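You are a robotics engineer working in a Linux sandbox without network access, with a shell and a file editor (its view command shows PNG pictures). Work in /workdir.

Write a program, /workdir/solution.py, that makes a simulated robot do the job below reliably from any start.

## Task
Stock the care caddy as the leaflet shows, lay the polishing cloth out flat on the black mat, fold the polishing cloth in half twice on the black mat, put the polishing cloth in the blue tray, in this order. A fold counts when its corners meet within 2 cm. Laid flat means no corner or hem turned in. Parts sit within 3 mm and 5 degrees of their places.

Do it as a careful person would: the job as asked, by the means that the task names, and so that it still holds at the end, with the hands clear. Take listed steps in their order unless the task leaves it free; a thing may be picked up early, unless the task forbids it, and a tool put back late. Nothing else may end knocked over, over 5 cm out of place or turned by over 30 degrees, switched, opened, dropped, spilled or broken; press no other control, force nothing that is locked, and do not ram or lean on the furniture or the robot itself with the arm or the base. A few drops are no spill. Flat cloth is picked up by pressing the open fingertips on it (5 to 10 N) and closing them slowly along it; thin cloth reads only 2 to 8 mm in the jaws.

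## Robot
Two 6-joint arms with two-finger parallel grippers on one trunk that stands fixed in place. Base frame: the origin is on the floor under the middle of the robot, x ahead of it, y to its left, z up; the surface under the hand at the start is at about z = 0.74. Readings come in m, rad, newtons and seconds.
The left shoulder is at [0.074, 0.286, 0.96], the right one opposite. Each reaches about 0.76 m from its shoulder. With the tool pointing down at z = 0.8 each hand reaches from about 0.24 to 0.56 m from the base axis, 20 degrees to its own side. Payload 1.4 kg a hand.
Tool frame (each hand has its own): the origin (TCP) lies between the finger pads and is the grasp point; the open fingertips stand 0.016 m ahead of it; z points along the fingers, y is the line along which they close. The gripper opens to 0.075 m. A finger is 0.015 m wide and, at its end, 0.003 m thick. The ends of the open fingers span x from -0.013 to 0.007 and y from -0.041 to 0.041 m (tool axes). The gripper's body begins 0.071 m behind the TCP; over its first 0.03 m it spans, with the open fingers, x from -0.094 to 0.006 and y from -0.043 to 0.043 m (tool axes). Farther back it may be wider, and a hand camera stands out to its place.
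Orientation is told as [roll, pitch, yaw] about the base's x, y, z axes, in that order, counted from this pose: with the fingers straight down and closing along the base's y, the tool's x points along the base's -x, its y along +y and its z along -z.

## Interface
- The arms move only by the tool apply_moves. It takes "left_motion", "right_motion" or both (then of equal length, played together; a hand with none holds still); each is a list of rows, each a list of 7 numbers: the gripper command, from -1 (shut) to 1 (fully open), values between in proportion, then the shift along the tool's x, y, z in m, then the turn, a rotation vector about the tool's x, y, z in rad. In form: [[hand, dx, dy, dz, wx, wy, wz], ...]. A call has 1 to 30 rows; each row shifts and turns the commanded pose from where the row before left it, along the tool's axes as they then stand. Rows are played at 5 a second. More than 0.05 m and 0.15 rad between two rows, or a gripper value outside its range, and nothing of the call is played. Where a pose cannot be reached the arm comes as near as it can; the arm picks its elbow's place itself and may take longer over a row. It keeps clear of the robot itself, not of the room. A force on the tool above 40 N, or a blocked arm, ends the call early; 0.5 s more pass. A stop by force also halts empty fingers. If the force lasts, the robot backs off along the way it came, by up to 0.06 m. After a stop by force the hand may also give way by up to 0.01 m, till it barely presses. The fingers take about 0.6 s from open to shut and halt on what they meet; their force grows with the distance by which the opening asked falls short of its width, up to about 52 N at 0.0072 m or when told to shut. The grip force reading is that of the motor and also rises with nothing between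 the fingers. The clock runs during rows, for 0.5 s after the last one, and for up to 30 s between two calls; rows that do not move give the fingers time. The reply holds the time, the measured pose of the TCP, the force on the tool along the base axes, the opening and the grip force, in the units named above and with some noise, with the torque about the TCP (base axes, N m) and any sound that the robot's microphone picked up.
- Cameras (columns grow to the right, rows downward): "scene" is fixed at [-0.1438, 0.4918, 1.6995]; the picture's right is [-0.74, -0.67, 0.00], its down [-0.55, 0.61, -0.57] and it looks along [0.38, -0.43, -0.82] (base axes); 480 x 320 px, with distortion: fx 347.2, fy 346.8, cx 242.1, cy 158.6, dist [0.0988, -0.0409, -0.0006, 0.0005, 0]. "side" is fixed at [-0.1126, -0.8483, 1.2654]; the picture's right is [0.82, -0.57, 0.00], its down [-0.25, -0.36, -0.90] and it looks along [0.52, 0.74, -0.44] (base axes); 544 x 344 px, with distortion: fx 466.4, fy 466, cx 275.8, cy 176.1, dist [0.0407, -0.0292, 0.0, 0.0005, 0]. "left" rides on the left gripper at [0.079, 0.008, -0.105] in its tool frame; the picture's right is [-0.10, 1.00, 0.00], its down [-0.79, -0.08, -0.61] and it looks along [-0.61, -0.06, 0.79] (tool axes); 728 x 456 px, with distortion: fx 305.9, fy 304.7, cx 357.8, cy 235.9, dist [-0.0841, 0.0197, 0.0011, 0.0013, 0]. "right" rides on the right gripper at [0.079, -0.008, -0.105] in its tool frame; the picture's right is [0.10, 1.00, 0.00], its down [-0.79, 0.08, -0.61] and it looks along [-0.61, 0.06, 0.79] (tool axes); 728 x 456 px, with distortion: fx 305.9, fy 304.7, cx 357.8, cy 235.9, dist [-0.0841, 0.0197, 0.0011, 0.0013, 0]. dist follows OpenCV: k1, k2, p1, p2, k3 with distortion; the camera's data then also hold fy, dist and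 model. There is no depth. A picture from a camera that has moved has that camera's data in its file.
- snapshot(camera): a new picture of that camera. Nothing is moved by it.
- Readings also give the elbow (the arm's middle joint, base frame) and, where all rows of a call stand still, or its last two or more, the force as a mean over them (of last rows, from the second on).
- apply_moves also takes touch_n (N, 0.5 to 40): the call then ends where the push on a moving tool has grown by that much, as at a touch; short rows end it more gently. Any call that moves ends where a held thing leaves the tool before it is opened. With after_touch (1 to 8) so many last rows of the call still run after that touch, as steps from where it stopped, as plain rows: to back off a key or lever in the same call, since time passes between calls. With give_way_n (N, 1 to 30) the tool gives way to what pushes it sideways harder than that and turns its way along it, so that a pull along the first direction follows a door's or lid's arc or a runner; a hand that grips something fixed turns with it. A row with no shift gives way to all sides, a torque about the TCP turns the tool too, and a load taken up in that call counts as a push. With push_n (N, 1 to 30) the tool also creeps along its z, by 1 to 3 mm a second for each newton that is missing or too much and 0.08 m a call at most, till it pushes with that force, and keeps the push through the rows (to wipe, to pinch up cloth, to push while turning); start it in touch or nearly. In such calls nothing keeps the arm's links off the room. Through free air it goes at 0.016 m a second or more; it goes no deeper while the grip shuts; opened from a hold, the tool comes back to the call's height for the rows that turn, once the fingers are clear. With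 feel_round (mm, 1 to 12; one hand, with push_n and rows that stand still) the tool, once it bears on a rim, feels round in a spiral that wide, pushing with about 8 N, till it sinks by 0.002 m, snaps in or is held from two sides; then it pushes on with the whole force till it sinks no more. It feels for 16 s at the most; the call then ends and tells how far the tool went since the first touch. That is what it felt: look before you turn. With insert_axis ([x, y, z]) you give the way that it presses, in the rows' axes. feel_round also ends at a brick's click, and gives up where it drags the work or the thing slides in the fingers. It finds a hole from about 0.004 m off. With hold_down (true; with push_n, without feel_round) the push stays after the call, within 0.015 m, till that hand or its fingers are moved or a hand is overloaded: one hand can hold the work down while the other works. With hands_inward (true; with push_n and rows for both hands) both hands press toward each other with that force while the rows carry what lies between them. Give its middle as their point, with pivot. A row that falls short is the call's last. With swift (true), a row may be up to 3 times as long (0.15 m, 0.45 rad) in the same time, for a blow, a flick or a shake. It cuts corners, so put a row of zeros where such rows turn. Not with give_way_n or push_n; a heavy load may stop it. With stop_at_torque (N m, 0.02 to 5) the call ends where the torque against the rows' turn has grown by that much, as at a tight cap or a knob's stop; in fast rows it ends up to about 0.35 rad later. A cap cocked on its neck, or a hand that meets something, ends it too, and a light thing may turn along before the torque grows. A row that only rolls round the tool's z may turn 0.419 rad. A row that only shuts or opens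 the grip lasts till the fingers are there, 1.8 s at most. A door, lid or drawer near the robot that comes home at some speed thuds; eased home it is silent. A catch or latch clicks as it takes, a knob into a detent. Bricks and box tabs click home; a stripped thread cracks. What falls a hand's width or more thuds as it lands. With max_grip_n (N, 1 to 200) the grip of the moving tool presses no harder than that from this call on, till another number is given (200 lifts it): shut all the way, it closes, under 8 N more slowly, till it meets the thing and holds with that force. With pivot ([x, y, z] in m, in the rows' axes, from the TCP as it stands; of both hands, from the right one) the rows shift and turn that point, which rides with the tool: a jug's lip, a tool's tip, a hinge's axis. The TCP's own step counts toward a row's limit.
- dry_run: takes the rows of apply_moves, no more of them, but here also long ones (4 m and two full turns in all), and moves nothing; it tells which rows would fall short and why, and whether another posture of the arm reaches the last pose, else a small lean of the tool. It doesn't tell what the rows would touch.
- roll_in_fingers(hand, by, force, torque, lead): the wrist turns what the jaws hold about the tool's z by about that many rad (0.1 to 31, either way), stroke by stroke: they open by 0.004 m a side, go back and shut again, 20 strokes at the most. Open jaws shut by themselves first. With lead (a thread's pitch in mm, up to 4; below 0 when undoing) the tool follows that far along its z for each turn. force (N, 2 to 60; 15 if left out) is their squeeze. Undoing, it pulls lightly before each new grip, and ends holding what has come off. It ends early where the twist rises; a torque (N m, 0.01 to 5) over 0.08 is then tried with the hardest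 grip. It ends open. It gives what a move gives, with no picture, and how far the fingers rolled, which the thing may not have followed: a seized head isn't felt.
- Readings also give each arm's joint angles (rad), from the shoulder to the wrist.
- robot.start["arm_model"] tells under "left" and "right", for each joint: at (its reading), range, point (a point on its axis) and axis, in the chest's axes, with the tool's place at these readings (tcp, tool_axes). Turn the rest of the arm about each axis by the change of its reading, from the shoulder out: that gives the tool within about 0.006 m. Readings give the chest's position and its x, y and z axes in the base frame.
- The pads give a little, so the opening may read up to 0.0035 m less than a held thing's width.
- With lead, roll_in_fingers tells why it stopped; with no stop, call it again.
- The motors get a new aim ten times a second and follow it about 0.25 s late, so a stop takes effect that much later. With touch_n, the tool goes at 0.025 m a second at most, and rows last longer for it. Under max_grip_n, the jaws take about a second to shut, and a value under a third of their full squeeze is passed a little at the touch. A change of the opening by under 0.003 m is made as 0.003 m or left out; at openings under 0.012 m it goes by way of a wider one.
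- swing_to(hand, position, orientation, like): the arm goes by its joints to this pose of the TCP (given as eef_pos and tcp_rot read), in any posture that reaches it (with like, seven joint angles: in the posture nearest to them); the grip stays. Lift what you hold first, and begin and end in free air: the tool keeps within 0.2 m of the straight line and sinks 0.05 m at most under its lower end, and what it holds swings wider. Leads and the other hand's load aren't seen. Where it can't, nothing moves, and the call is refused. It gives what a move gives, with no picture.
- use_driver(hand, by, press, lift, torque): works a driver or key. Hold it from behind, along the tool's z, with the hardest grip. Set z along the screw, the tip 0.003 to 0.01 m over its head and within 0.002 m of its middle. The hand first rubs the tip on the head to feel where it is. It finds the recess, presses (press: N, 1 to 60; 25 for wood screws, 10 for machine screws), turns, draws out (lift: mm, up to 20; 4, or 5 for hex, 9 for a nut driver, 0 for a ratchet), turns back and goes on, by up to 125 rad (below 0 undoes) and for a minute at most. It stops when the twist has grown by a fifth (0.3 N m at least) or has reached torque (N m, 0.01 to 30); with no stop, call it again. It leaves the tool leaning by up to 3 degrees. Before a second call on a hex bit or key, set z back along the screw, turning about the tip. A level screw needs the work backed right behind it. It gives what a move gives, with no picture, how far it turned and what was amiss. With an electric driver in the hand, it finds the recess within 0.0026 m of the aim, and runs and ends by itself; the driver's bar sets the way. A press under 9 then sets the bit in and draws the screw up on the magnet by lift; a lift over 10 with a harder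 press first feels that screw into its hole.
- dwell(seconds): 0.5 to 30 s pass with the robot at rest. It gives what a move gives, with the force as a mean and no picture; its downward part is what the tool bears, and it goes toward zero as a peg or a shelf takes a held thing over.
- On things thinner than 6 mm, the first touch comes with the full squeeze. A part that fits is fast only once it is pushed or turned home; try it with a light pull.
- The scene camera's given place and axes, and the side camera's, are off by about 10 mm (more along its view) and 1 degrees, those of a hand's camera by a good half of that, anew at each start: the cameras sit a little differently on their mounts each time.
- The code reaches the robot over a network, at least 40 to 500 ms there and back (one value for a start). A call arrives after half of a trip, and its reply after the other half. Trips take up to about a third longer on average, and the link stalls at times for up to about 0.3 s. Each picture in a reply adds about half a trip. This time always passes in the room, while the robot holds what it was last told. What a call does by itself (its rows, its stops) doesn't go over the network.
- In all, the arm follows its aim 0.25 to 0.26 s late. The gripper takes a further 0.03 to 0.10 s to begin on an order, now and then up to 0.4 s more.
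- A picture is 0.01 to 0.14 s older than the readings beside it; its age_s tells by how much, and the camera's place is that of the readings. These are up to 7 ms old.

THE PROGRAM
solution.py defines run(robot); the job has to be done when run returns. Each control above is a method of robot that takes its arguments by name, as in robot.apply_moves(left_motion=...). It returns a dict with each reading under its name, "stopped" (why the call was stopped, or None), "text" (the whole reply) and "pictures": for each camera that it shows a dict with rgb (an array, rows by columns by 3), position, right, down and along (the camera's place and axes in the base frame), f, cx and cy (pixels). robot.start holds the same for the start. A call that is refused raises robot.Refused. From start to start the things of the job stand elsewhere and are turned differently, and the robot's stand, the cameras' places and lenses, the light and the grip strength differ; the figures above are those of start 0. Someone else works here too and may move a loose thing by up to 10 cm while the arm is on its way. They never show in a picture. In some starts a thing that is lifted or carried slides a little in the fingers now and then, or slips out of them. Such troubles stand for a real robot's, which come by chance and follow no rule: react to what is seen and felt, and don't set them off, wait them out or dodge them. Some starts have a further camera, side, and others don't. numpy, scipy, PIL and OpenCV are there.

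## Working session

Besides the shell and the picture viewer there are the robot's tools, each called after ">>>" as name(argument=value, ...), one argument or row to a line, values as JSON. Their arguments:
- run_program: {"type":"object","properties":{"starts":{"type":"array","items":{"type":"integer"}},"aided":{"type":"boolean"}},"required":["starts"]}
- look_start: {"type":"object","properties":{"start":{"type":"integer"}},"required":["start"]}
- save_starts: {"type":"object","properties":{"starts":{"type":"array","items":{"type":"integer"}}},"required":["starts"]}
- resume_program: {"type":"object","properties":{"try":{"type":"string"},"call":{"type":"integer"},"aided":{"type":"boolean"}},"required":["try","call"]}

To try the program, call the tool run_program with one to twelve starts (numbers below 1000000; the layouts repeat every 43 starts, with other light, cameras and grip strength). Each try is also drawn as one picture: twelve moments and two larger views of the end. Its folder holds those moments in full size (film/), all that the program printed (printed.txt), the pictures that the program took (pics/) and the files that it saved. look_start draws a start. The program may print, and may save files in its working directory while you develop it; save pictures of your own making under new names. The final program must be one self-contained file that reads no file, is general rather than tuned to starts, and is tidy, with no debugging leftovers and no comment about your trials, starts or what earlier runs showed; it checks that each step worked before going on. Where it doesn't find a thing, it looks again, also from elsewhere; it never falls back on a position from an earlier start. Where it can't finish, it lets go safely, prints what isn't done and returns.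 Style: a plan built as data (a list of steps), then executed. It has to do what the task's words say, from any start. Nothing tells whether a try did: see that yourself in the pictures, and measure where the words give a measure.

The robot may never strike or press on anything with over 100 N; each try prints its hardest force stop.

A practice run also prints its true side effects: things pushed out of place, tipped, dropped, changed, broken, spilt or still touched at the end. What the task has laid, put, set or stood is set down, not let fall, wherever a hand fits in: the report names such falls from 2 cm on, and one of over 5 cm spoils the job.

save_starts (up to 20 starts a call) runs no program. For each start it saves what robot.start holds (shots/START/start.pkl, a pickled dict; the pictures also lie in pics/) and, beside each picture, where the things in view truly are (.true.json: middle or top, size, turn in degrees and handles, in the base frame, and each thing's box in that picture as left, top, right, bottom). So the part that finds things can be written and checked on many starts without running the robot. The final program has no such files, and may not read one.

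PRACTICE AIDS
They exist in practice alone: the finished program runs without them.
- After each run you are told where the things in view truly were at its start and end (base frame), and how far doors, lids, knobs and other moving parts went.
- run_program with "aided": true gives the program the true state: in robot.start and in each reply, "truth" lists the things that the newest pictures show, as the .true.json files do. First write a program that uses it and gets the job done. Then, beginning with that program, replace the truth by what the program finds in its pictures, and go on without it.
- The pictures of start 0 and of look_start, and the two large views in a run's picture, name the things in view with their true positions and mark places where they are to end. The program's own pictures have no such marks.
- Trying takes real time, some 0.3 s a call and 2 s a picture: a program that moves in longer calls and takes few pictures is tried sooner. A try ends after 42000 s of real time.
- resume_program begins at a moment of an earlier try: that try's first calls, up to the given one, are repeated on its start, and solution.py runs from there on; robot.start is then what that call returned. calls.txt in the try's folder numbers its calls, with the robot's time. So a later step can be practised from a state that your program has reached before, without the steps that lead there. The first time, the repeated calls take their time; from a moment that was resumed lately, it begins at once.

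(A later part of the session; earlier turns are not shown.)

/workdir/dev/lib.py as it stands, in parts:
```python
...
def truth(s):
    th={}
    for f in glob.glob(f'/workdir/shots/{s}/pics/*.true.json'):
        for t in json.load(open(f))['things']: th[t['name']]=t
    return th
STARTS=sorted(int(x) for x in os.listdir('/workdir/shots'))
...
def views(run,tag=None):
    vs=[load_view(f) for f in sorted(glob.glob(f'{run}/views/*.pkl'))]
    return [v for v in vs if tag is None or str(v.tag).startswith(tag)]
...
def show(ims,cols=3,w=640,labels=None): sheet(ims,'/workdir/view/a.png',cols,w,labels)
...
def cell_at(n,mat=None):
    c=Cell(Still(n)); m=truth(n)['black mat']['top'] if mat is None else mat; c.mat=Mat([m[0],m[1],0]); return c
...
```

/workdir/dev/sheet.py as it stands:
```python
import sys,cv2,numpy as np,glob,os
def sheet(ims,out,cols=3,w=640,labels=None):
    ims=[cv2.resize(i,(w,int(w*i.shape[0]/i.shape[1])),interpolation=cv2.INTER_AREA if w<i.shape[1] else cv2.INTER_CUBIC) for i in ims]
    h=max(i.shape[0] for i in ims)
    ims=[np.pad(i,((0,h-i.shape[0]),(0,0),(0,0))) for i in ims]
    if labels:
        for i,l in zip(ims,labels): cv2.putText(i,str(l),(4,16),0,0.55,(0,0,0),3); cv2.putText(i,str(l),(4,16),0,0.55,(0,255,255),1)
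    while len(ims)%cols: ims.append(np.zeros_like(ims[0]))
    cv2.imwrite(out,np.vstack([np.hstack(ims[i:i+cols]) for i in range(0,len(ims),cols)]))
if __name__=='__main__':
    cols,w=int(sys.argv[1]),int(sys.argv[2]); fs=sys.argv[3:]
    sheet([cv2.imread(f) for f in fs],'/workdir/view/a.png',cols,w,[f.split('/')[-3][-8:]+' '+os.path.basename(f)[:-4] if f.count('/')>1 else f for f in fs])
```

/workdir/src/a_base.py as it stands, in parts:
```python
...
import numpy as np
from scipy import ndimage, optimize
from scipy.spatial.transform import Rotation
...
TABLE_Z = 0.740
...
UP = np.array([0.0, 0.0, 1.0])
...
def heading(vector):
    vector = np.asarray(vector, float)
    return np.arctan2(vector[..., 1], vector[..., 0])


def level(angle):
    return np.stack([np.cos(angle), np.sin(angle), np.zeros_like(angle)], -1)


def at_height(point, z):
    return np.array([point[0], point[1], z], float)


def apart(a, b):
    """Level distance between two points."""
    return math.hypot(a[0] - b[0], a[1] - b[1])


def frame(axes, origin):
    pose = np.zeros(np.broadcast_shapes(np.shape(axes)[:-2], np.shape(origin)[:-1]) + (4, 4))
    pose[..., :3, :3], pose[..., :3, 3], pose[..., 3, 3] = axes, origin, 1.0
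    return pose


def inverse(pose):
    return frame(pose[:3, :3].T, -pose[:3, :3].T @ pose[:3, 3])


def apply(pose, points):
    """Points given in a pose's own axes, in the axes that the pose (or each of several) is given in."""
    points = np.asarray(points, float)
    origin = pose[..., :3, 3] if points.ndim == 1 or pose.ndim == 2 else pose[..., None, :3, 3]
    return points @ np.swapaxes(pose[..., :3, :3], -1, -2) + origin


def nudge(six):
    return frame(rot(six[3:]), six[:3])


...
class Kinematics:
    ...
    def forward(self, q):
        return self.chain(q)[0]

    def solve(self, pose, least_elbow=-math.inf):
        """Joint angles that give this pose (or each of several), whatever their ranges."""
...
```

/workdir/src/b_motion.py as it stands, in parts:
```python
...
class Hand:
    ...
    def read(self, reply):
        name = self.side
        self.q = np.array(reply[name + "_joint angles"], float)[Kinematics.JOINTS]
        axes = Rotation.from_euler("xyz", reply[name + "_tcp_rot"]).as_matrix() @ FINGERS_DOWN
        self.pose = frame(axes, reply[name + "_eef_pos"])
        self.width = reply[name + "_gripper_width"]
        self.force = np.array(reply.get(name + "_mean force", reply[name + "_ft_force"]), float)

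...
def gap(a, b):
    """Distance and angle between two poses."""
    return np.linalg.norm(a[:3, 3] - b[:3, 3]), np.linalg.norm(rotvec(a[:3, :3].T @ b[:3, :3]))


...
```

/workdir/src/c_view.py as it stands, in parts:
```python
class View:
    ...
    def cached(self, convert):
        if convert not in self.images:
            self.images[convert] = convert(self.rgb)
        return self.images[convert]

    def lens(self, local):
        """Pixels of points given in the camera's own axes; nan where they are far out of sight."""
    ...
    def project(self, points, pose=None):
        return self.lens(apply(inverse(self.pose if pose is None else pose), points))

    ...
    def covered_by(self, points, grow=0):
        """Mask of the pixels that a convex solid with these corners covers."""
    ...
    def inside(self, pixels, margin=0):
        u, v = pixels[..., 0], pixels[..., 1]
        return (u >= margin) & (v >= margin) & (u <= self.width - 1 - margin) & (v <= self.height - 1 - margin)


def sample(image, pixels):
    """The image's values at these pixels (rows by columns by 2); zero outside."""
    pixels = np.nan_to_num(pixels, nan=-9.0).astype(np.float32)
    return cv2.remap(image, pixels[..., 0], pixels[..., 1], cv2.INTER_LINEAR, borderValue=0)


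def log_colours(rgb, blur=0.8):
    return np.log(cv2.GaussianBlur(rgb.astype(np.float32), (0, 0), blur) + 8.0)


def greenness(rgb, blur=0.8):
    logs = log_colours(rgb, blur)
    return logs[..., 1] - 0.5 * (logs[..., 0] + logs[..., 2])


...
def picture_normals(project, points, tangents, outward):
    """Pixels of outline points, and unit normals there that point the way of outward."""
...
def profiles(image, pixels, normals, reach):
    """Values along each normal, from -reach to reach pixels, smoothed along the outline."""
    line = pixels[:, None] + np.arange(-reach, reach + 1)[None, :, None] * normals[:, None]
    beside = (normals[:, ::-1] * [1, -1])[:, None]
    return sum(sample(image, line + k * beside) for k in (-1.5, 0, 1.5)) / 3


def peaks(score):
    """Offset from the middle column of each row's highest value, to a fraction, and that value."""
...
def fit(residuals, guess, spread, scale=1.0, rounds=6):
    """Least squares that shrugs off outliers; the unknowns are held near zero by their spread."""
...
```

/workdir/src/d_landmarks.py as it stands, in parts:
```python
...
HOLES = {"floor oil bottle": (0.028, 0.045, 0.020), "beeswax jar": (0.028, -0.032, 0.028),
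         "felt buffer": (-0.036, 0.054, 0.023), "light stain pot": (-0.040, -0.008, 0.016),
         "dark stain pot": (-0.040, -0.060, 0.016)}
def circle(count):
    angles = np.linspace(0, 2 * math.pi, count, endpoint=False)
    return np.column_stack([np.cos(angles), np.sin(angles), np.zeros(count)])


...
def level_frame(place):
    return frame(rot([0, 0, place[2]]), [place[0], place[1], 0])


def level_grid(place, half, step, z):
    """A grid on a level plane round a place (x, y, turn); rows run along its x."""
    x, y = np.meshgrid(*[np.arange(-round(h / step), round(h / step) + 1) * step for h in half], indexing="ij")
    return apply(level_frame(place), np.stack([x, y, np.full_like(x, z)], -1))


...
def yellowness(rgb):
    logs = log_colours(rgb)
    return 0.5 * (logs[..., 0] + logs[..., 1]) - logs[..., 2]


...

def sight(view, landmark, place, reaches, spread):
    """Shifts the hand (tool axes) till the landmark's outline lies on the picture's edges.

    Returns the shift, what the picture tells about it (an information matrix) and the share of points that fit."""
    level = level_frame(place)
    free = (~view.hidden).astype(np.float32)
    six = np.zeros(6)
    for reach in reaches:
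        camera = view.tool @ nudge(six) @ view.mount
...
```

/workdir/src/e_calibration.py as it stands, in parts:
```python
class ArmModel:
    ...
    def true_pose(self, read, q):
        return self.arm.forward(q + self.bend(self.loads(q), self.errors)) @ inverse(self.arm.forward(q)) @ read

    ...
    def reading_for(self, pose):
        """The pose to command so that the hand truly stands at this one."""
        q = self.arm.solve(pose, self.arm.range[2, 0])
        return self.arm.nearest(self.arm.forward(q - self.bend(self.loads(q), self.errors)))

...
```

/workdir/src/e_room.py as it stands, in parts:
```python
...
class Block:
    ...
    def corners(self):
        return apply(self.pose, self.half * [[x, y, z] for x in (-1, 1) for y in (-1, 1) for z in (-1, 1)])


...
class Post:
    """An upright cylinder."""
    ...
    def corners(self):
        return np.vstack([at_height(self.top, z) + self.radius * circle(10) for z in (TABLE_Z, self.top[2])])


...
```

View /workdir/view/a.png

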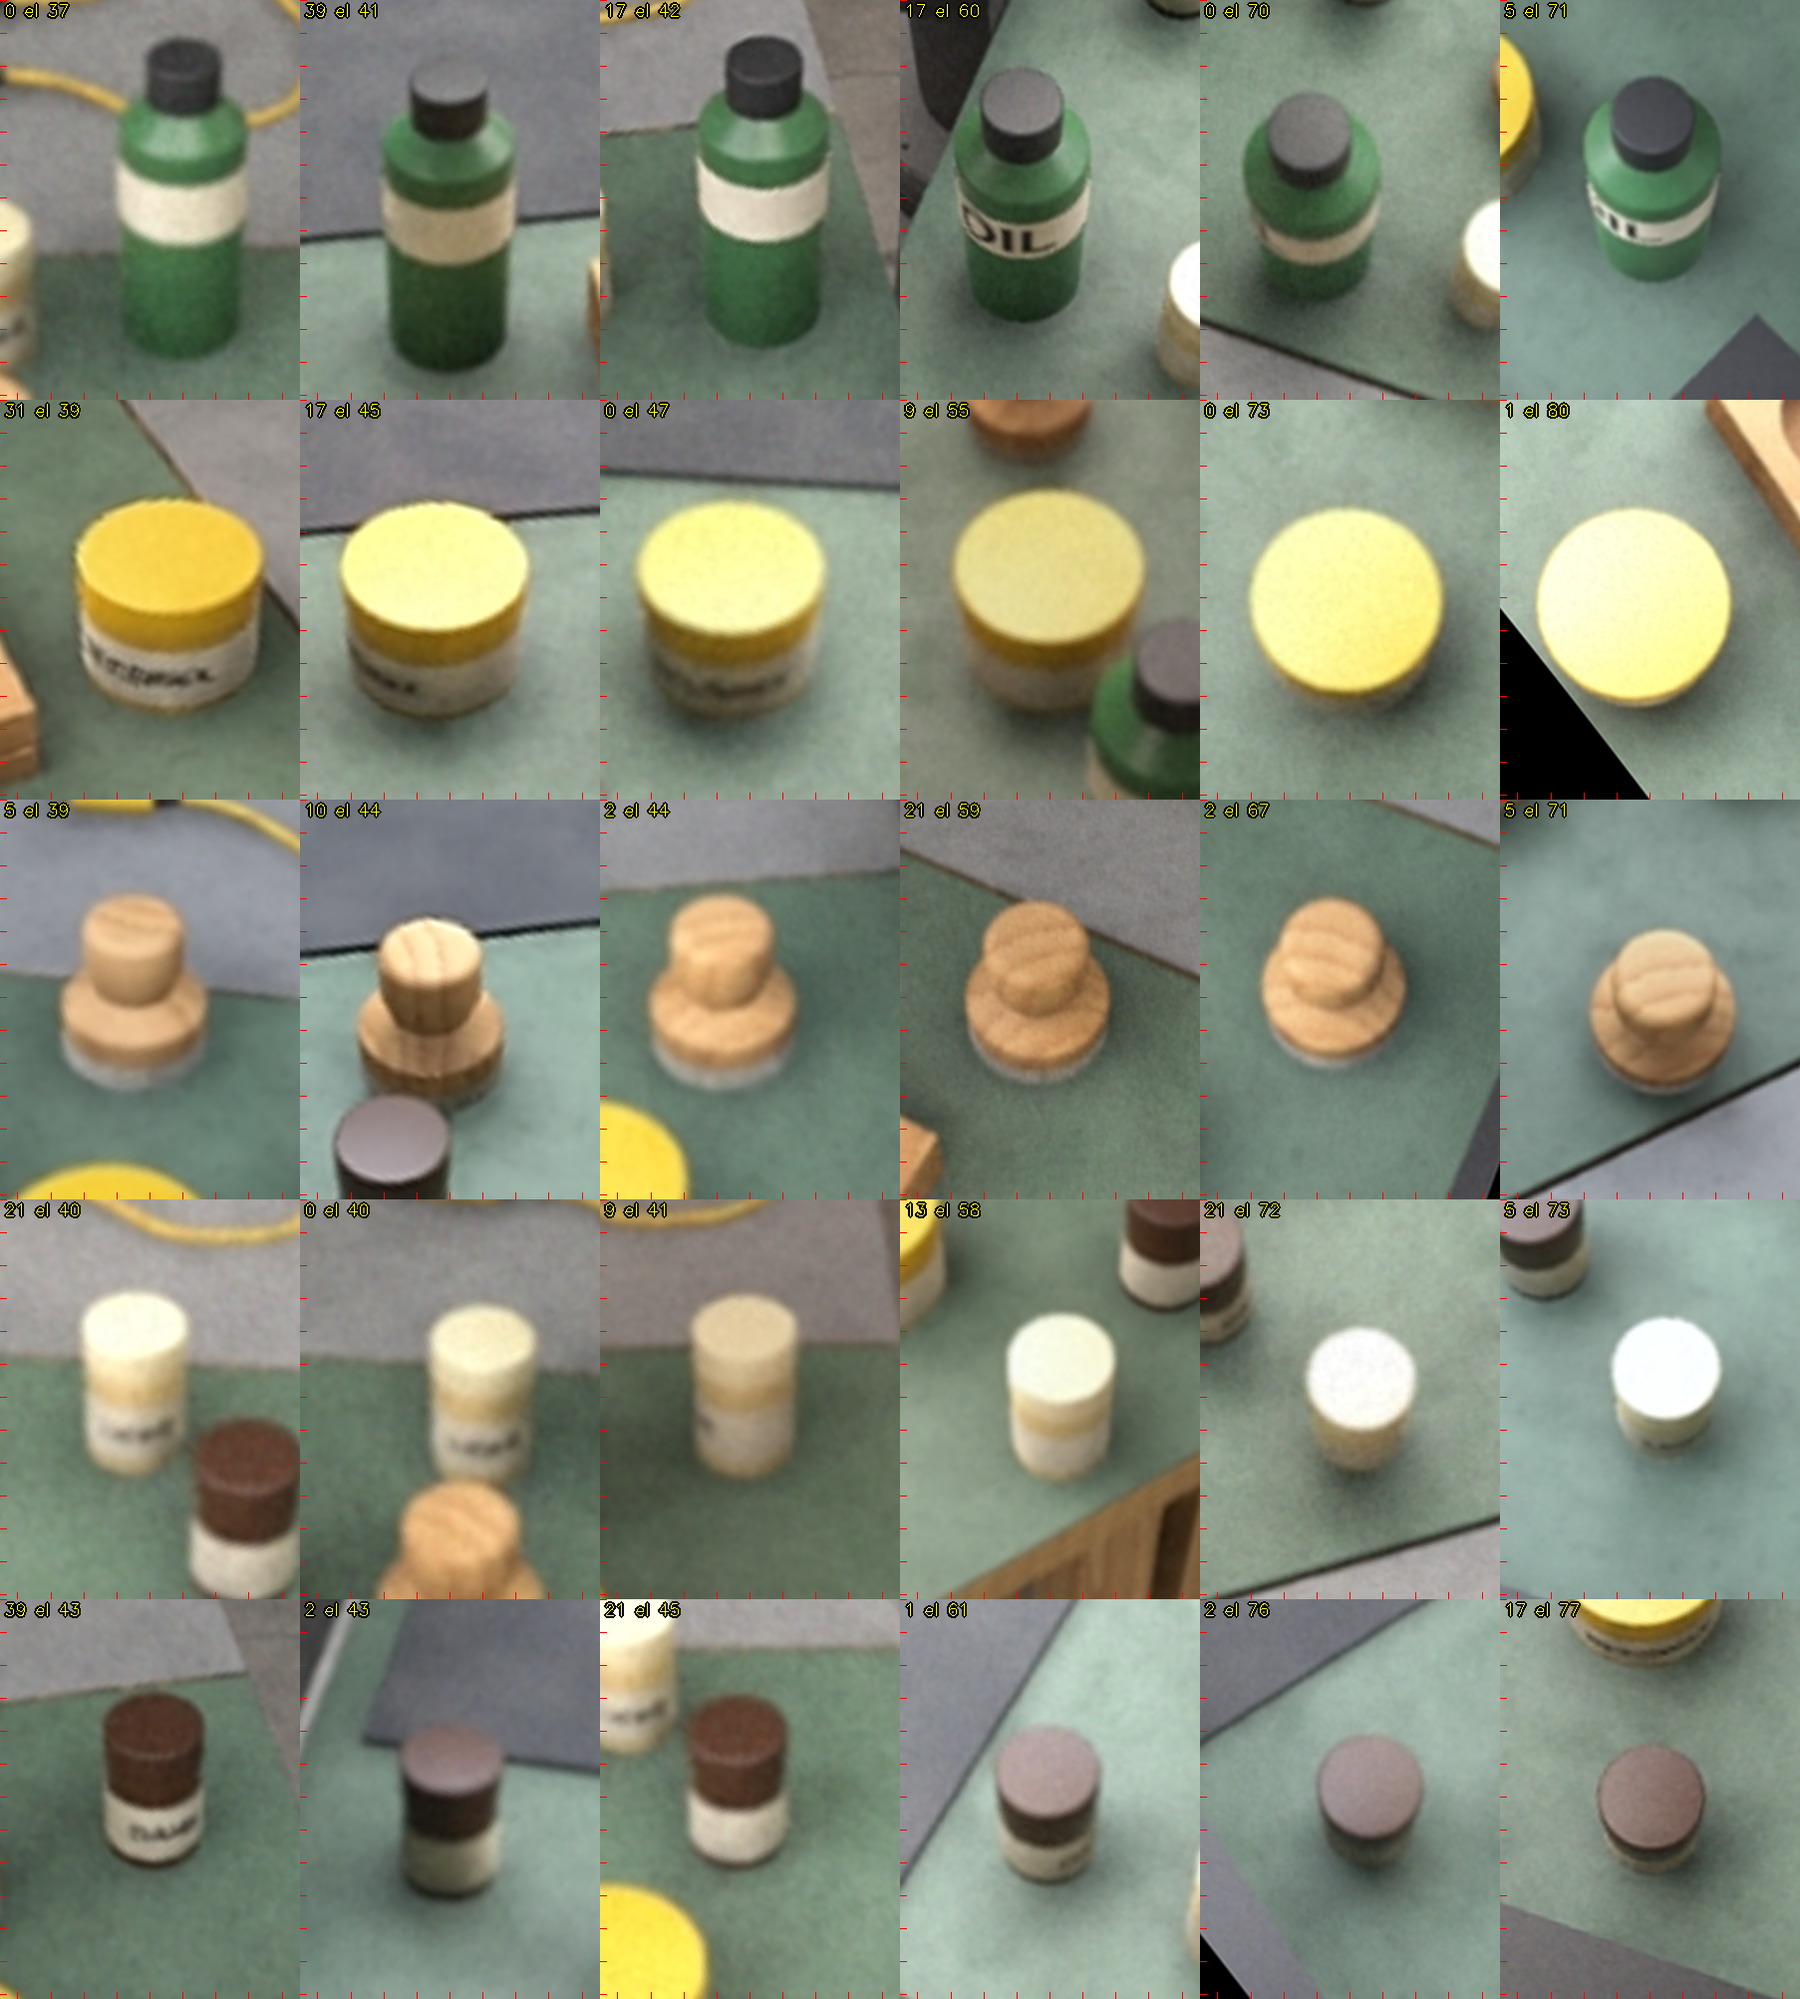

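```bash
cd /workdir && python3 - <<'E'
import re
p='src/d_landmarks.py'; s=open(p).read()
i=s.index('def sight(')
s=s[:i]+'''def match_outline(view, shape, seen_from, reaches, spread, hidden=False):
    """Fits six small unknowns, from which seen_from gives the shape's pose in the camera's axes, to the picture's edges.

    Returns them, what the picture tells about them (an information matrix) and the share of points that fit."""
    free = (~(view.hidden | hidden)).astype(np.float32)
    six = np.zeros(6)
    for reach in reaches:
        local = seen_from(six)
        points, tangents, outward = shape.outline(inverse(local)[:3, 3])
        pixels, normals = picture_normals(lambda p: view.lens(apply(local, p)), points, tangents, outward)
        keep = view.inside(pixels, 3) & (sample(free, pixels[None])[0] > 0.99)
        if keep.sum() < 15:
            return None
        points, pixels, normals = points[keep], pixels[keep], normals[keep]
        clear = ndimage.minimum_filter1d(profiles(free, pixels, normals, reach) > 0.99, 5, axis=1)
        offset, strength = peaks(shape.edges(view, pixels, normals, reach) * clear)
        strong = strength > 1
        if strong.sum() < 15:
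            return None
        points, normals, seen = points[strong], normals[strong], (pixels + offset[:, None] * normals)[strong]

        def misses(x):
            return np.sum((view.lens(apply(seen_from(x), points)) - seen) * normals, axis=1)

        six = fit(misses, six, spread, scale=max(0.6, reach / 5), rounds=3)
    now = misses(six)
    good = np.abs(now) < 1.2
    jacobian = np.array([misses(six + 1e-6 * e) - now for e in np.eye(6)]).T[good] * 1e6
    return six, jacobian.T @ jacobian, good.sum() / keep.sum()


def sight(view, landmark, place, reaches, spread, hidden=False):
    """Shifts the hand (tool axes) till the landmark's outline lies on the picture's edges."""
    ahead = inverse(view.tool) @ level_frame(place)
    return match_outline(view, landmark, lambda six: inverse(nudge(six) @ view.mount) @ ahead, reaches, spread, hidden)
'''
open(p,'w').write(s)
E
cat > src/i_part_sight.py <<'E'


class Part:
    """One of the caddy's parts: round about its axis, with a profile of (height, radius) from the foot up."""

    def __init__(self, name, profile, rings, patches, grip):
        self.name, self.profile, self.rings, self.patches = name, np.array(profile), rings, patches
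        self.height, self.top_radius = self.profile[-1]
        self.radius = self.profile[:, 1].max()
        self.grip_height, self.grip_width = grip

    def radius_at(self, z):
        return np.interp(z, *self.profile.T)

    def post(self, foot):
        return Post(foot + self.height * UP, self.radius)

    def outline(self, eye):
        """The top's rim, the flanks, and the near halves of the foot and of the rings, as seen from the eye."""
        facing, far = heading(eye), math.hypot(eye[0], eye[1])
        ring = circle(28)
        pieces = [(self.height * UP + self.top_radius * ring, np.cross(ring, UP), ring)]
        for z in (0.0, *self.rings):
            if far > 1.3 * self.radius_at(z):
                arc = level(facing + np.linspace(-0.9, 0.9, 15) * math.acos(self.radius_at(z) / far))
                pieces.append((z * UP + self.radius_at(z) * arc, np.cross(arc, UP), arc))
        for (low, wide), (high, narrow) in zip(self.profile, self.profile[1:]):
            slope = (narrow - wide) / (high - low)
            for z in np.arange(low + 0.002, high, 0.004):
                share = (self.radius_at(z) + slope * (eye[2] - z)) / far
                if abs(share) < 0.7:
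                    sides = level(facing + np.array([-1, 1]) * math.acos(share))
                    pieces.append((z * UP + self.radius_at(z) * sides, UP + slope * sides, sides))
        return [np.vstack(column) for column in zip(*pieces)]

    def edges(self, view, pixels, normals, reach):
        rise = np.gradient(profiles(view.cached(root_colours), pixels, normals, reach), axis=1)
        return np.linalg.norm(ndimage.gaussian_filter1d(rise, 0.8 if reach > 4 else 0.3, axis=1), axis=2) / 0.22

    def colours(self, view, foot):
        """The colour of its top and of each patch on its near side, or nan where that is hidden."""
        arc = level(heading(view.pose[:3, 3] - foot) + np.linspace(-0.8, 0.8, 9))
        spots = [self.height * UP + 0.5 * self.top_radius * circle(9)] + [z * UP + self.radius_at(z) * arc for z in self.patches]
        pixels = view.project(foot + np.array(spots))
        seen = sample((~view.hidden).astype(np.float32), pixels).mean(axis=1, keepdims=True) > 0.6
        return np.where(seen, np.median(sample(view.cached(tints), pixels), axis=1), np.nan)

    def match(self, view, pose, reaches, spread, hidden=False):
        """Its pose as fitted to the picture from this guess, and the share of its outline that fits."""
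        local = inverse(view.pose) @ pose
        found = match_outline(view, self, lambda six: local @ nudge(six), reaches, spread, hidden)
        return (pose @ nudge(found[0]), found[2]) if found else (pose, 0.0)

    def candidates(self, view, centre, half, count):
        """Feet of the likeliest places at which the picture shows a disc like its top."""
        step = 0.0015
        grid = level_grid([*centre[:2], 0], half, step, TABLE_Z + self.height)
        pixels = view.project(grid)
        down, across = np.gradient(sample(view.cached(root_colours), pixels), axis=(0, 1))
        rise = down + 1j * across
        free = ndimage.binary_erosion(sample((~view.hidden).astype(np.float32), pixels) > 0.99)
        lines = free * np.sum(rise ** 2, axis=2) / (np.sum(np.abs(rise) ** 2, axis=2) + 0.1)
        offsets = np.add.outer(np.arange(-22, 23), 1j * np.arange(-22, 23))
        ring = np.exp(-(np.abs(offsets) - self.top_radius / step) ** 2 / 1.5)
        score = signal.fftconvolve(lines, ring / ring.sum() * np.exp(-2j * np.angle(offsets)), "same").real
        best = (score == ndimage.maximum_filter(score, 9)) & (score > 0.2)
        return [at_height(point, TABLE_Z) for point in grid[best][np.argsort(-score[best])[:count]]]


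def root_colours(rgb):
    return np.sqrt(cv2.GaussianBlur(rgb.astype(np.float32), (0, 0), 0.7))


def tints(rgb):
    """Brightness, redness and yellowness, each counted from that of the green table."""
    logs = log_colours(rgb)
    image = np.dstack([logs.mean(axis=2), logs[..., 0] - logs[..., 1], yellowness(rgb)])
    table = (greenness(rgb) > 0.07) & (greenness(rgb) < 0.3) & (logs[..., 1] > logs[..., 0])
    return image - np.median(image[table] if table.sum() > 500 else image.reshape(-1, 3), axis=0)


PARTS = [
    Part("floor oil bottle", [(0, 0.019), (0.072, 0.019), (0.083, 0.0105), (0.100, 0.0105)], (), (0.025, 0.052, 0.077), (0.06, 0.038)),
    Part("beeswax jar", [(0, 0.027), (0.040, 0.027)], (), (0.015, 0.034), (0.036, 0.054)),
    Part("felt buffer", [(0, 0.022), (0.017, 0.022), (0.023, 0.0115), (0.045, 0.015), (0.048, 0.0135)], (), (0.012, 0.036), (0.044, 0.03)),
    Part("light stain pot", [(0, 0.015), (0.047, 0.015)], (), (0.013, 0.038), (0.042, 0.03)),
    Part("dark stain pot", [(0, 0.015), (0.047, 0.015)], (), (0.013, 0.038), (0.042, 0.03))]
E
sed -i 's/from scipy import ndimage, optimize/from scipy import ndimage, signal/' src/a_base.py; grep -n "optimize" src/*.py
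cat > dev/t_part.py <<'E'
from lib import *
import time
R=[]
for s in STARTS[:43]:
    T=truth(s); m=np.array(T['black mat']['top'])
    R+=[np.r_[np.array(T[n]['centre'])[:2]-m[:2],T[n]['centre'][:2]] for n in HOLES if n in T]
R=np.array(R); print(R.min(0),R.max(0),len(R))
rows=[]
for s in (0,1,2,5,9,10,13,14,17,21,31,39):
    T=truth(s)
    for v in views(f'runs/010_start{s}','parts'):
        off=np.r_[v.mat[:2]-T['black mat']['top'][:2],0]
        for i,P in enumerate(PARTS):
            p=at_height(T[P.name]['centre'],TABLE_Z)+off; px=v.project(p+P.height*UP)
            vis=v.inside(px,15) and not v.covered_by(P.post(p).corners())[v.hidden].any()
            for rank,c in enumerate(P.candidates(v,v.mat+[-0.03,-0.35,0],(0.28,0.34),8)):
                pose,share=P.match(v,frame(np.eye(3),c),(4,3),[0.01,0.01,0.003,1e-3,1e-3,1e-3])
                rows.append(dict(s=s,v=v.name,i=i,vis=vis,rank=rank,share=share,err=pose[:3,3]-p,col=P.colours(v,pose[:3,3]),p=pose[:3,3]-np.r_[v.mat[:2],0]))
pickle.dump(rows,open('/tmp/rows.pkl','wb'))
for i,P in enumerate(PARTS):
    r=[x for x in rows if x['i']==i]; pos=[x for x in r if np.hypot(*x['err'][:2])<0.02 and x['vis']]; best={}
    for x in pos:
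        if x['share']>best.get((x['s'],x['v']),{'share':-1})['share']: best[x['s'],x['v']]=x
    pos=list(best.values()); neg=[x for x in r if np.hypot(*x['err'][:2])>0.025]
    print(P.name,len(pos),'of',len({(x['s'],x['v']) for x in r if x['vis']}),'rank',np.bincount([x['rank'] for x in pos]),'share',np.percentile([x['share'] for x in pos],[0,10,50]),'neg',np.percentile([x['share'] for x in neg],[50,90,99,100]))
    C=np.array([x['col'] for x in pos]); print('  ',np.nanmean(C,0).round(2).tolist(),'\n  ',np.nanstd(C,0).round(2).tolist(), np.mean([x['err'] for x in pos],0),np.std([x['err'] for x in pos],0))
E
time ./py dev/t_part.py
```

```text
[-0.178 -0.505  0.191 -0.606] [ 0.086 -0.21   0.539 -0.112] 215
floor oil bottle 31 of 31 rank [5 5 5 6 5 4 1] share [0.5376 0.7097 0.7816] neg [0.2989 0.4368 0.7451 1.    ]
   [[-0.4699999988079071, 0.14000000059604645, -0.029999999329447746], [-0.8100000023841858, -0.23999999463558197, 0.15000000596046448], [-0.009999999776482582, 0.12999999523162842, 0.14000000059604645], [-0.25999999046325684, -0.18000000715255737, 0.12999999523162842]] 
   [[0.41999998688697815, 0.009999999776482582, 0.05000000074505806], [0.25, 0.05000000074505806, 0.03999999910593033], [0.4099999964237213, 0.11999999731779099, 0.05999999865889549], [0.20999999344348907, 0.11999999731779099, 0.05000000074505806]] [-0.0013 -0.0051 -0.0021] [0.0047 0.0028 0.003 ]
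beeswax jar 34 of 34 rank [34] share [0.6508 0.719  0.8413] neg [0.3333 0.5071 0.619  0.6508]
   [[0.30000001192092896, 0.1899999976158142, 0.6800000071525574], [-0.1599999964237213, 0.18000000715255737, 0.18000000715255737], [-0.3700000047683716, 0.33000001311302185, 1.1299999952316284]] 
   [[0.20000000298023224, 0.09000000357627869, 0.41999998688697815], [0.3100000023841858, 0.019999999552965164, 0.10999999940395355], [0.23999999463558197, 0.05000000074505806, 0.27000001072883606]] [-0.0005 -0.0037 -0.0023] [0.0038 0.0026 0.0013]
felt buffer 32 of 32 rank [ 8 10 11  3] share [0.5246 0.5738 0.6476] neg [0.4127 0.6458 0.7832 1.    ]
   [[0.30000001192092896, 0.3199999928474426, 0.36000001430511475], [-0.3799999952316284, 0.3499999940395355, 0.4000000059604645], [-0.25, 0.4099999964237213, 0.5199999809265137]] 
   [[0.09000000357627869, 0.05999999865889549, 0.05999999865889549], [0.25, 0.029999999329447746, 0.05000000074505806], [0.23999999463558197, 0.019999999552965164, 0.03999999910593033]] [ 0.     -0.0042 -0.0007] [0.0055 0.0022 0.002 ]
light stain pot 36 of 36 rank [25  4  7] share [0.7761 0.806  0.8507] neg [0.4328 0.672  0.8748 0.9104]
   [[0.5400000214576721, 0.12999999523162842, 0.029999999329447746], [-0.12999999523162842, 0.17000000178813934, 0.12999999523162842], [0.05000000074505806, 0.20999999344348907, 0.25999999046325684]] 
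   [[0.07999999821186066, 0.029999999329447746, 0.07999999821186066], [0.25, 0.019999999552965164, 0.03999999910593033], [0.23000000417232513, 0.019999999552965164, 0.05999999865889549]] [-0.0011 -0.0035 -0.0016] [0.0052 0.0022 0.0014]
dark stain pot 35 of 35 rank [1 9 8 5 9 3] share [0.6418 0.6567 0.7313] neg [0.4328 0.7463 0.9209 0.9701]
   [[-0.2800000011920929, 0.3400000035762787, 0.18000000715255737], [-0.17000000178813934, 0.1599999964237213, 0.12999999523162842], [-1.0199999809265137, 0.3100000023841858, 0.2800000011920929]] 
   [[0.3199999928474426, 0.10999999940395355, 0.11999999731779099], [0.3400000035762787, 0.019999999552965164, 0.05000000074505806], [0.1899999976158142, 0.09000000357627869, 0.07999999821186066]] [-0.0014 -0.003  -0.003 ] [0.0037 0.003  0.0019]
real	0m25.569s
user	0m25.104s
sys	0m1.026s
```

```bash
cd /workdir && python3 - <<'E'
p='src/i_part_sight.py'; s=open(p).read()
i=s.index('PARTS = [')
s=s[:i]+'''# Patches are (height, tints, their spread); the first is the top face.
PARTS = [
    Part("floor oil bottle", [(0, 0.019), (0.072, 0.019), (0.083, 0.0105), (0.100, 0.0105)], (0.060, 0.038),
         [(0.100, (-0.5, 0.14, -0.03), (0.45, 0.04, 0.08)), (0.025, (-0.8, -0.24, 0.15), (0.35, 0.07, 0.08)),
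          (0.077, (-0.3, -0.2, 0.13), (0.3, 0.12, 0.08))]),
    Part("beeswax jar", [(0, 0.027), (0.040, 0.027)], (0.036, 0.054),
         [(0.040, (0.3, 0.19, 0.75), (0.3, 0.1, 0.45)), (0.015, (-0.16, 0.18, 0.18), (0.4, 0.04, 0.14)),
          (0.034, (-0.37, 0.33, 1.1), (0.35, 0.07, 0.35))]),
    Part("felt buffer", [(0, 0.022), (0.017, 0.022), (0.023, 0.0115), (0.045, 0.015), (0.048, 0.0135)], (0.044, 0.030),
         [(0.048, (0.3, 0.32, 0.36), (0.2, 0.08, 0.1)), (0.012, (-0.38, 0.35, 0.4), (0.35, 0.05, 0.08)),
          (0.036, (-0.25, 0.41, 0.52), (0.35, 0.04, 0.07))]),
    Part("light stain pot", [(0, 0.015), (0.047, 0.015)], (0.042, 0.030),
         [(0.047, (0.54, 0.13, 0.05), (0.2, 0.05, 0.11)), (0.013, (-0.13, 0.17, 0.13), (0.35, 0.04, 0.07)),
          (0.038, (0.05, 0.21, 0.26), (0.3, 0.04, 0.09))]),
    Part("dark stain pot", [(0, 0.015), (0.047, 0.015)], (0.042, 0.030),
         [(0.047, (-0.3, 0.36, 0.2), (0.35, 0.13, 0.14)), (0.013, (-0.17, 0.16, 0.13), (0.4, 0.04, 0.07)),
          (0.038, (-1.0, 0.33, 0.29), (0.3, 0.12, 0.11))])]
'''
s=s.replace('''    def __init__(self, name, profile, rings, patches, grip):
        self.name, self.profile, self.rings, self.patches = name, np.array(profile), rings, patches
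''','''    def __init__(self, name, profile, grip, patches):
        self.name, self.profile = name, np.array(profile)
        self.patches, self.tints, self.spreads = map(np.array, zip(*patches))
''')
s=s.replace('''        """The top's rim, the flanks, and the near halves of the foot and of the rings, as seen from the eye."""''','''        """The top's rim, the flanks and the near half of the foot, as seen from the eye."""''')
s=s.replace('''        for z in (0.0, *self.rings):
            if far > 1.3 * self.radius_at(z):
                arc = level(facing + np.linspace(-0.9, 0.9, 15) * math.acos(self.radius_at(z) / far))
                pieces.append((z * UP + self.radius_at(z) * arc, np.cross(arc, UP), arc))
''','''        if far > 1.3 * self.radius:
            arc = level(facing + np.linspace(-0.9, 0.9, 15) * math.acos(self.radius / far))
            pieces.append((self.radius * arc, np.cross(arc, UP), arc))
''')
a=s.index('    def colours('); b=s.index('    def match(')
s=s[:a]+'''    def oddness(self, view, foot):
        """How far the colours of its top and near side are off what they should be, in spreads squared."""
        eye = view.pose[:3, 3]
        arc = level(heading(eye - foot) + np.linspace(-0.8, 0.8, 9))
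        spots = [self.height * UP + 0.5 * self.top_radius * circle(9)] + [z * UP + self.radius_at(z) * arc for z in self.patches[1:]]
        pixels = view.project(foot + np.array(spots))
        seen = sample((~view.hidden).astype(np.float32), pixels).mean(axis=1) > 0.6
        seen[1:] &= apart(eye, foot) - self.radius > 0.12 * (eye[2] - foot[2])
        off = (np.median(sample(view.cached(tints), pixels), axis=1) - self.tints) / self.spreads
        return np.mean(np.where(seen, np.minimum(np.sum(off ** 2, axis=1), 24), [24, 8, 8]))

'''+s[b:]
open(p,'w').write(s)
E
cat > dev/t_part.py <<'E'
from lib import *
rows=[]
for s in (0,1,2,5,9,10,13,14,17,21,31,39):
    T=truth(s)
    for v in views(f'runs/010_start{s}','parts'):
        off=np.r_[v.mat[:2]-T['black mat']['top'][:2],0]
        for i,P in enumerate(PARTS):
            p=at_height(T[P.name]['centre'],TABLE_Z)+off; px=v.project(p+P.height*UP)
            vis=v.inside(px,15) and not v.covered_by(P.post(p).corners())[v.hidden].any()
            for rank,c in enumerate(P.candidates(v,v.mat+[-0.03,-0.35,0],(0.28,0.34),16)):
                o=P.oddness(v,c)
                if o>16: continue
                pose,share=P.match(v,frame(np.eye(3),c),(4,3),[0.01,0.01,0.003,1e-3,1e-3,1e-3])
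                rows.append(dict(s=s,v=v.name,i=i,vis=vis,rank=rank,share=share,err=pose[:3,3]-p,o0=o,o=P.oddness(v,pose[:3,3]),p=pose[:3,3]-np.r_[v.mat[:2],0]))
for i,P in enumerate(PARTS):
    r=[x for x in rows if x['i']==i]; pos=[x for x in r if np.hypot(*x['err'][:2])<0.02 and x['vis']]; best={}
    for x in pos:
        if x['share']>best.get((x['s'],x['v']),{'share':-1})['share']: best[x['s'],x['v']]=x
    pos=list(best.values()); neg=[x for x in r if np.hypot(*x['err'][:2])>0.025]
    print(P.name,len(pos),'of',len({(x['s'],x['v']) for x in r if x['vis']}),'odd',np.percentile([x['o'] for x in pos],[50,90,100]),np.percentile([x['o0'] for x in pos],[50,90,100]),'score',np.sort([x['share']-x['o']/25 for x in pos])[:4])
    for x in sorted(neg,key=lambda x:x['o']/25-x['share'])[:3]: print('    neg',x['s'],x['v'],round(x['share'],2),round(x['o'],1),x['p'])
E
time ./py dev/t_part.py
```

```text
floor oil bottle 31 of 31 odd [1.0106 1.9026 7.0445] [0.9792 1.5445 8.1   ] score [0.2882 0.3634 0.5951 0.6466]
    neg 0 023_right 1.0 13.3 [ 0.0123 -0.3342  0.7505]
    neg 1 023_right 1.0 13.3 [ 0.0077 -0.3334  0.7458]
    neg 10 023_right 0.9 13.3 [ 0.0072 -0.3336  0.7486]
beeswax jar 34 of 34 odd [1.2869 3.6252 6.0548] [1.3084 3.3528 6.0373] score [0.5876 0.6221 0.6295 0.6296]
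    neg 1 021_right 0.65 6.7 [ 0.0849 -0.3618  0.733 ]
    neg 21 015_right 0.6 5.8 [ 0.0891 -0.6586  0.7391]
    neg 21 023_right 0.59 5.9 [ 0.0955 -0.3583  0.7341]
felt buffer 32 of 32 odd [0.9981 3.4033 7.9451] [1.7857 7.6817 8.7324] score [0.4155 0.4646 0.4774 0.4804]
    neg 0 023_right 1.0 6.8 [ 0.0186 -0.3351  0.7527]
    neg 1 023_right 1.0 6.9 [ 0.0179 -0.3352  0.7497]
    neg 14 023_right 0.67 6.6 [ 0.0258 -0.334   0.7528]
light stain pot 36 of 36 odd [0.937  2.0718 5.6533] [0.981  2.045  5.6511] score [0.5948 0.7089 0.7255 0.7327]
    neg 13 021_right 0.73 6.3 [-0.0641 -0.2924  0.7373]
    neg 5 015_right 0.78 7.7 [-0.0722 -0.2312  0.7408]
    neg 10 019_right 0.88 11.0 [-0.1657 -0.3128  0.7378]
dark stain pot 35 of 35 odd [1.6863 3.1424 3.8682] [1.7756 3.2503 3.8989] score [0.5355 0.5535 0.5591 0.5729]
    neg 17 015_right 0.94 6.7 [-0.1035 -0.4271  0.7374]
    neg 9 015_right 0.93 7.0 [-0.1493 -0.4655  0.7402]
    neg 1 019_right 0.93 7.1 [-0.1501 -0.2882  0.7388]
real	0m26.280s
user	0m26.268s
sys	0m0.660s
```

```bash
cd /workdir && cat > dev/t.py <<'E'
from lib import *
for s in (0,5,9,21):
    c=cell_at(s); f=sorted(glob.glob(f'runs/012_start*/ck/[0-9]*.pkl'))[s]; d=pickle.load(open(f,'rb')); m=c.arms['right']; m.errors=d['errors']['right']
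    for v in views(f'runs/010_start{s}','parts')[2:]:
        T=m.true_pose(v.read,v.q); r=m.reading_for(T); print(s,np.array(gap(r,v.read))*[1000,57],np.array(gap(m.arm.forward(v.q),v.read))*[1000,57],np.array(gap(m.arm.forward(m.arm.solve(v.read)),v.read))*[1000,57], np.array(gap(T,v.read))*[1000,57])
# leaflet / tray truth
R=[]
for s in STARTS[:43]:
    T=truth(s); m=np.array(T['black mat']['top']); l=T['leaflet']; t=T.get('blue tray'); k=T.get('polishing cloth')
    R.append(np.r_[np.array(l['centre'])[:2]-m[:2],l['yaw'],l['size'][:2],np.array(t['centre'])[:2]-m[:2],t['yaw'],np.array(k['centre'])[:2]-m[:2]])
print(np.min(R,0),np.max(R,0),sep='\n')
E
./py dev/t.py; grep -h -i -E "moved|slid|slip|someone" runs/01[12]_start*/printed.txt runs/01[12]_start*/*.txt | cut -c1-200 | sort | uniq -c | sort -rn | head; ls runs/012_start8
```

```text
0 [0.1935 0.0456] [0.9018 0.0263] [0.0661 0.0049] [17.6487  4.1163]
0 [0.1674 0.0458] [0.5825 0.1526] [0.0672 0.0036] [18.1128  4.0358]
0 [0.217  0.0472] [0.996 0.158] [0.0655 0.0036] [18.1607  4.0263]
5 [0.2605 0.047 ] [0.1954 0.0834] [0.1046 0.008 ] [17.2389  4.0356]
5 [0.2246 0.0463] [0.4351 0.0967] [0.0536 0.0058] [17.6686  3.9555]
5 [0.1944 0.046 ] [0.5688 0.0621] [0.0632 0.0059] [17.675   3.9505]
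9 [0.0479 0.0076] [0.7144 0.0531] [0.0532 0.0083] [7.9498 2.9659]
9 [0.0527 0.0045] [0.3263 0.0689] [0.041 0.006] [5.8887 2.9599]
9 [0.0541 0.0051] [0.2188 0.0893] [0.0296 0.006 ] [5.5265 2.9627]
21 [0.1637 0.0361] [0.2935 0.087 ] [0.0627 0.0139] [7.7744 4.2852]
21 [0.1184 0.0296] [0.2039 0.0184] [0.0826 0.0038] [11.2697  4.233 ]
21 [0.1237 0.0301] [0.2506 0.0388] [0.0905 0.0038] [12.095   4.2344]
calls.txt
ck
film
film.png
log.txt
pics
printed.txt
solution.py
viewsTraceback (most recent call last):
  File "/workdir/dev/t.py", line 9, in <module>
    T=truth(s); m=np.array(T['black mat']['top']); l=T['leaflet']; t=T.get('blue tray'); k=T.get('polishing cloth')
                                                     ~^^^^^^^^^^^
KeyError: 'leaflet'
```

```bash
cd /workdir && cat > dev/t.py <<'E'
from lib import *
R=[]
for s in STARTS[:43]:
    T=truth(s); m=np.array(T['black mat']['top']); g=lambda n,k,d:T[n][k] if n in T else d; N=[np.nan]*3
    R.append(np.r_[np.array(g('leaflet','centre',N))[:2]-m[:2],g('leaflet','yaw',np.nan),g('leaflet','size',N)[:2],np.array(g('blue tray','centre',N))[:2]-m[:2],g('blue tray','yaw',np.nan),np.array(g('polishing cloth','centre',N))[:2]-m[:2],m[:2]])
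print(np.nanmin(R,0),np.nanmax(R,0),sep='\n'); print(np.array(R)[:,-2:].T)
ims=[]
for s in (0,2,13,39):
    vs=views(f'runs/010_start{s}','survey')+views(f'runs/010_start{s}','parts')[:2]
    print(s,truth(s).get('leaflet'))
    for v in (vs[0],vs[3],vs[5],vs[8]): 
        g=level_grid([vs[-1].mat[0]+0.08,vs[-1].mat[1],0],(0.32,0.6),0.002,TABLE_Z); ims.append((sample(v.rgb,v.project(g))*(sample((~v.hidden).astype(np.float32),v.project(g))[...,None]>.99))[::-1,::-1,::-1].copy())
show(ims,4,480)
E
./py dev/t.py
```

```text
[   0.297   -0.249 -103.       0.42     0.193   -0.082    0.314 -103.       0.105    0.305    0.353   -0.12 ]
[  0.369  -0.098 -79.      0.42    0.193  -0.037   0.368 -79.      0.213   0.405   0.503   0.13 ]
[[ 0.353  0.453  0.353  0.453  0.353  0.353  0.403  0.353  0.453  0.403  0.453  0.403  0.403  0.503  0.403  0.453  0.403  0.353  0.403  0.503  0.403  0.403
   0.353  0.353  0.403  0.453  0.453  0.453  0.353  0.403  0.353  0.503  0.453  0.353  0.353  0.453  0.453  0.403  0.453  0.353  0.353  0.503  0.453]
 [ 0.03  -0.02   0.13   0.03   0.03  -0.07  -0.07   0.03  -0.07  -0.12  -0.12   0.08   0.08  -0.02   0.08   0.03  -0.02  -0.07  -0.02  -0.02  -0.07  -0.02
   0.08  -0.12  -0.02  -0.07   0.03   0.03   0.03   0.03   0.08   0.08   0.03   0.03   0.03  -0.07  -0.02  -0.07  -0.07  -0.12  -0.02  -0.02  -0.02 ]]
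0 {'name': 'leaflet', 'centre': [0.667, -0.212, 0.873], 'size': [0.42, 0.193, 0.265], 'yaw': -90.0, 'tilt': 0, 'foot_top_z': [0.74, 1.005], 'box': [53, 291, 342, 486]}
2 {'name': 'leaflet', 'centre': [0.664, -0.119, 0.873], 'size': [0.42, 0.193, 0.265], 'yaw': -91.0, 'tilt': 0, 'foot_top_z': [0.74, 1.005], 'box': [-28, 276, 311, 485]}
13 None
39 None
```

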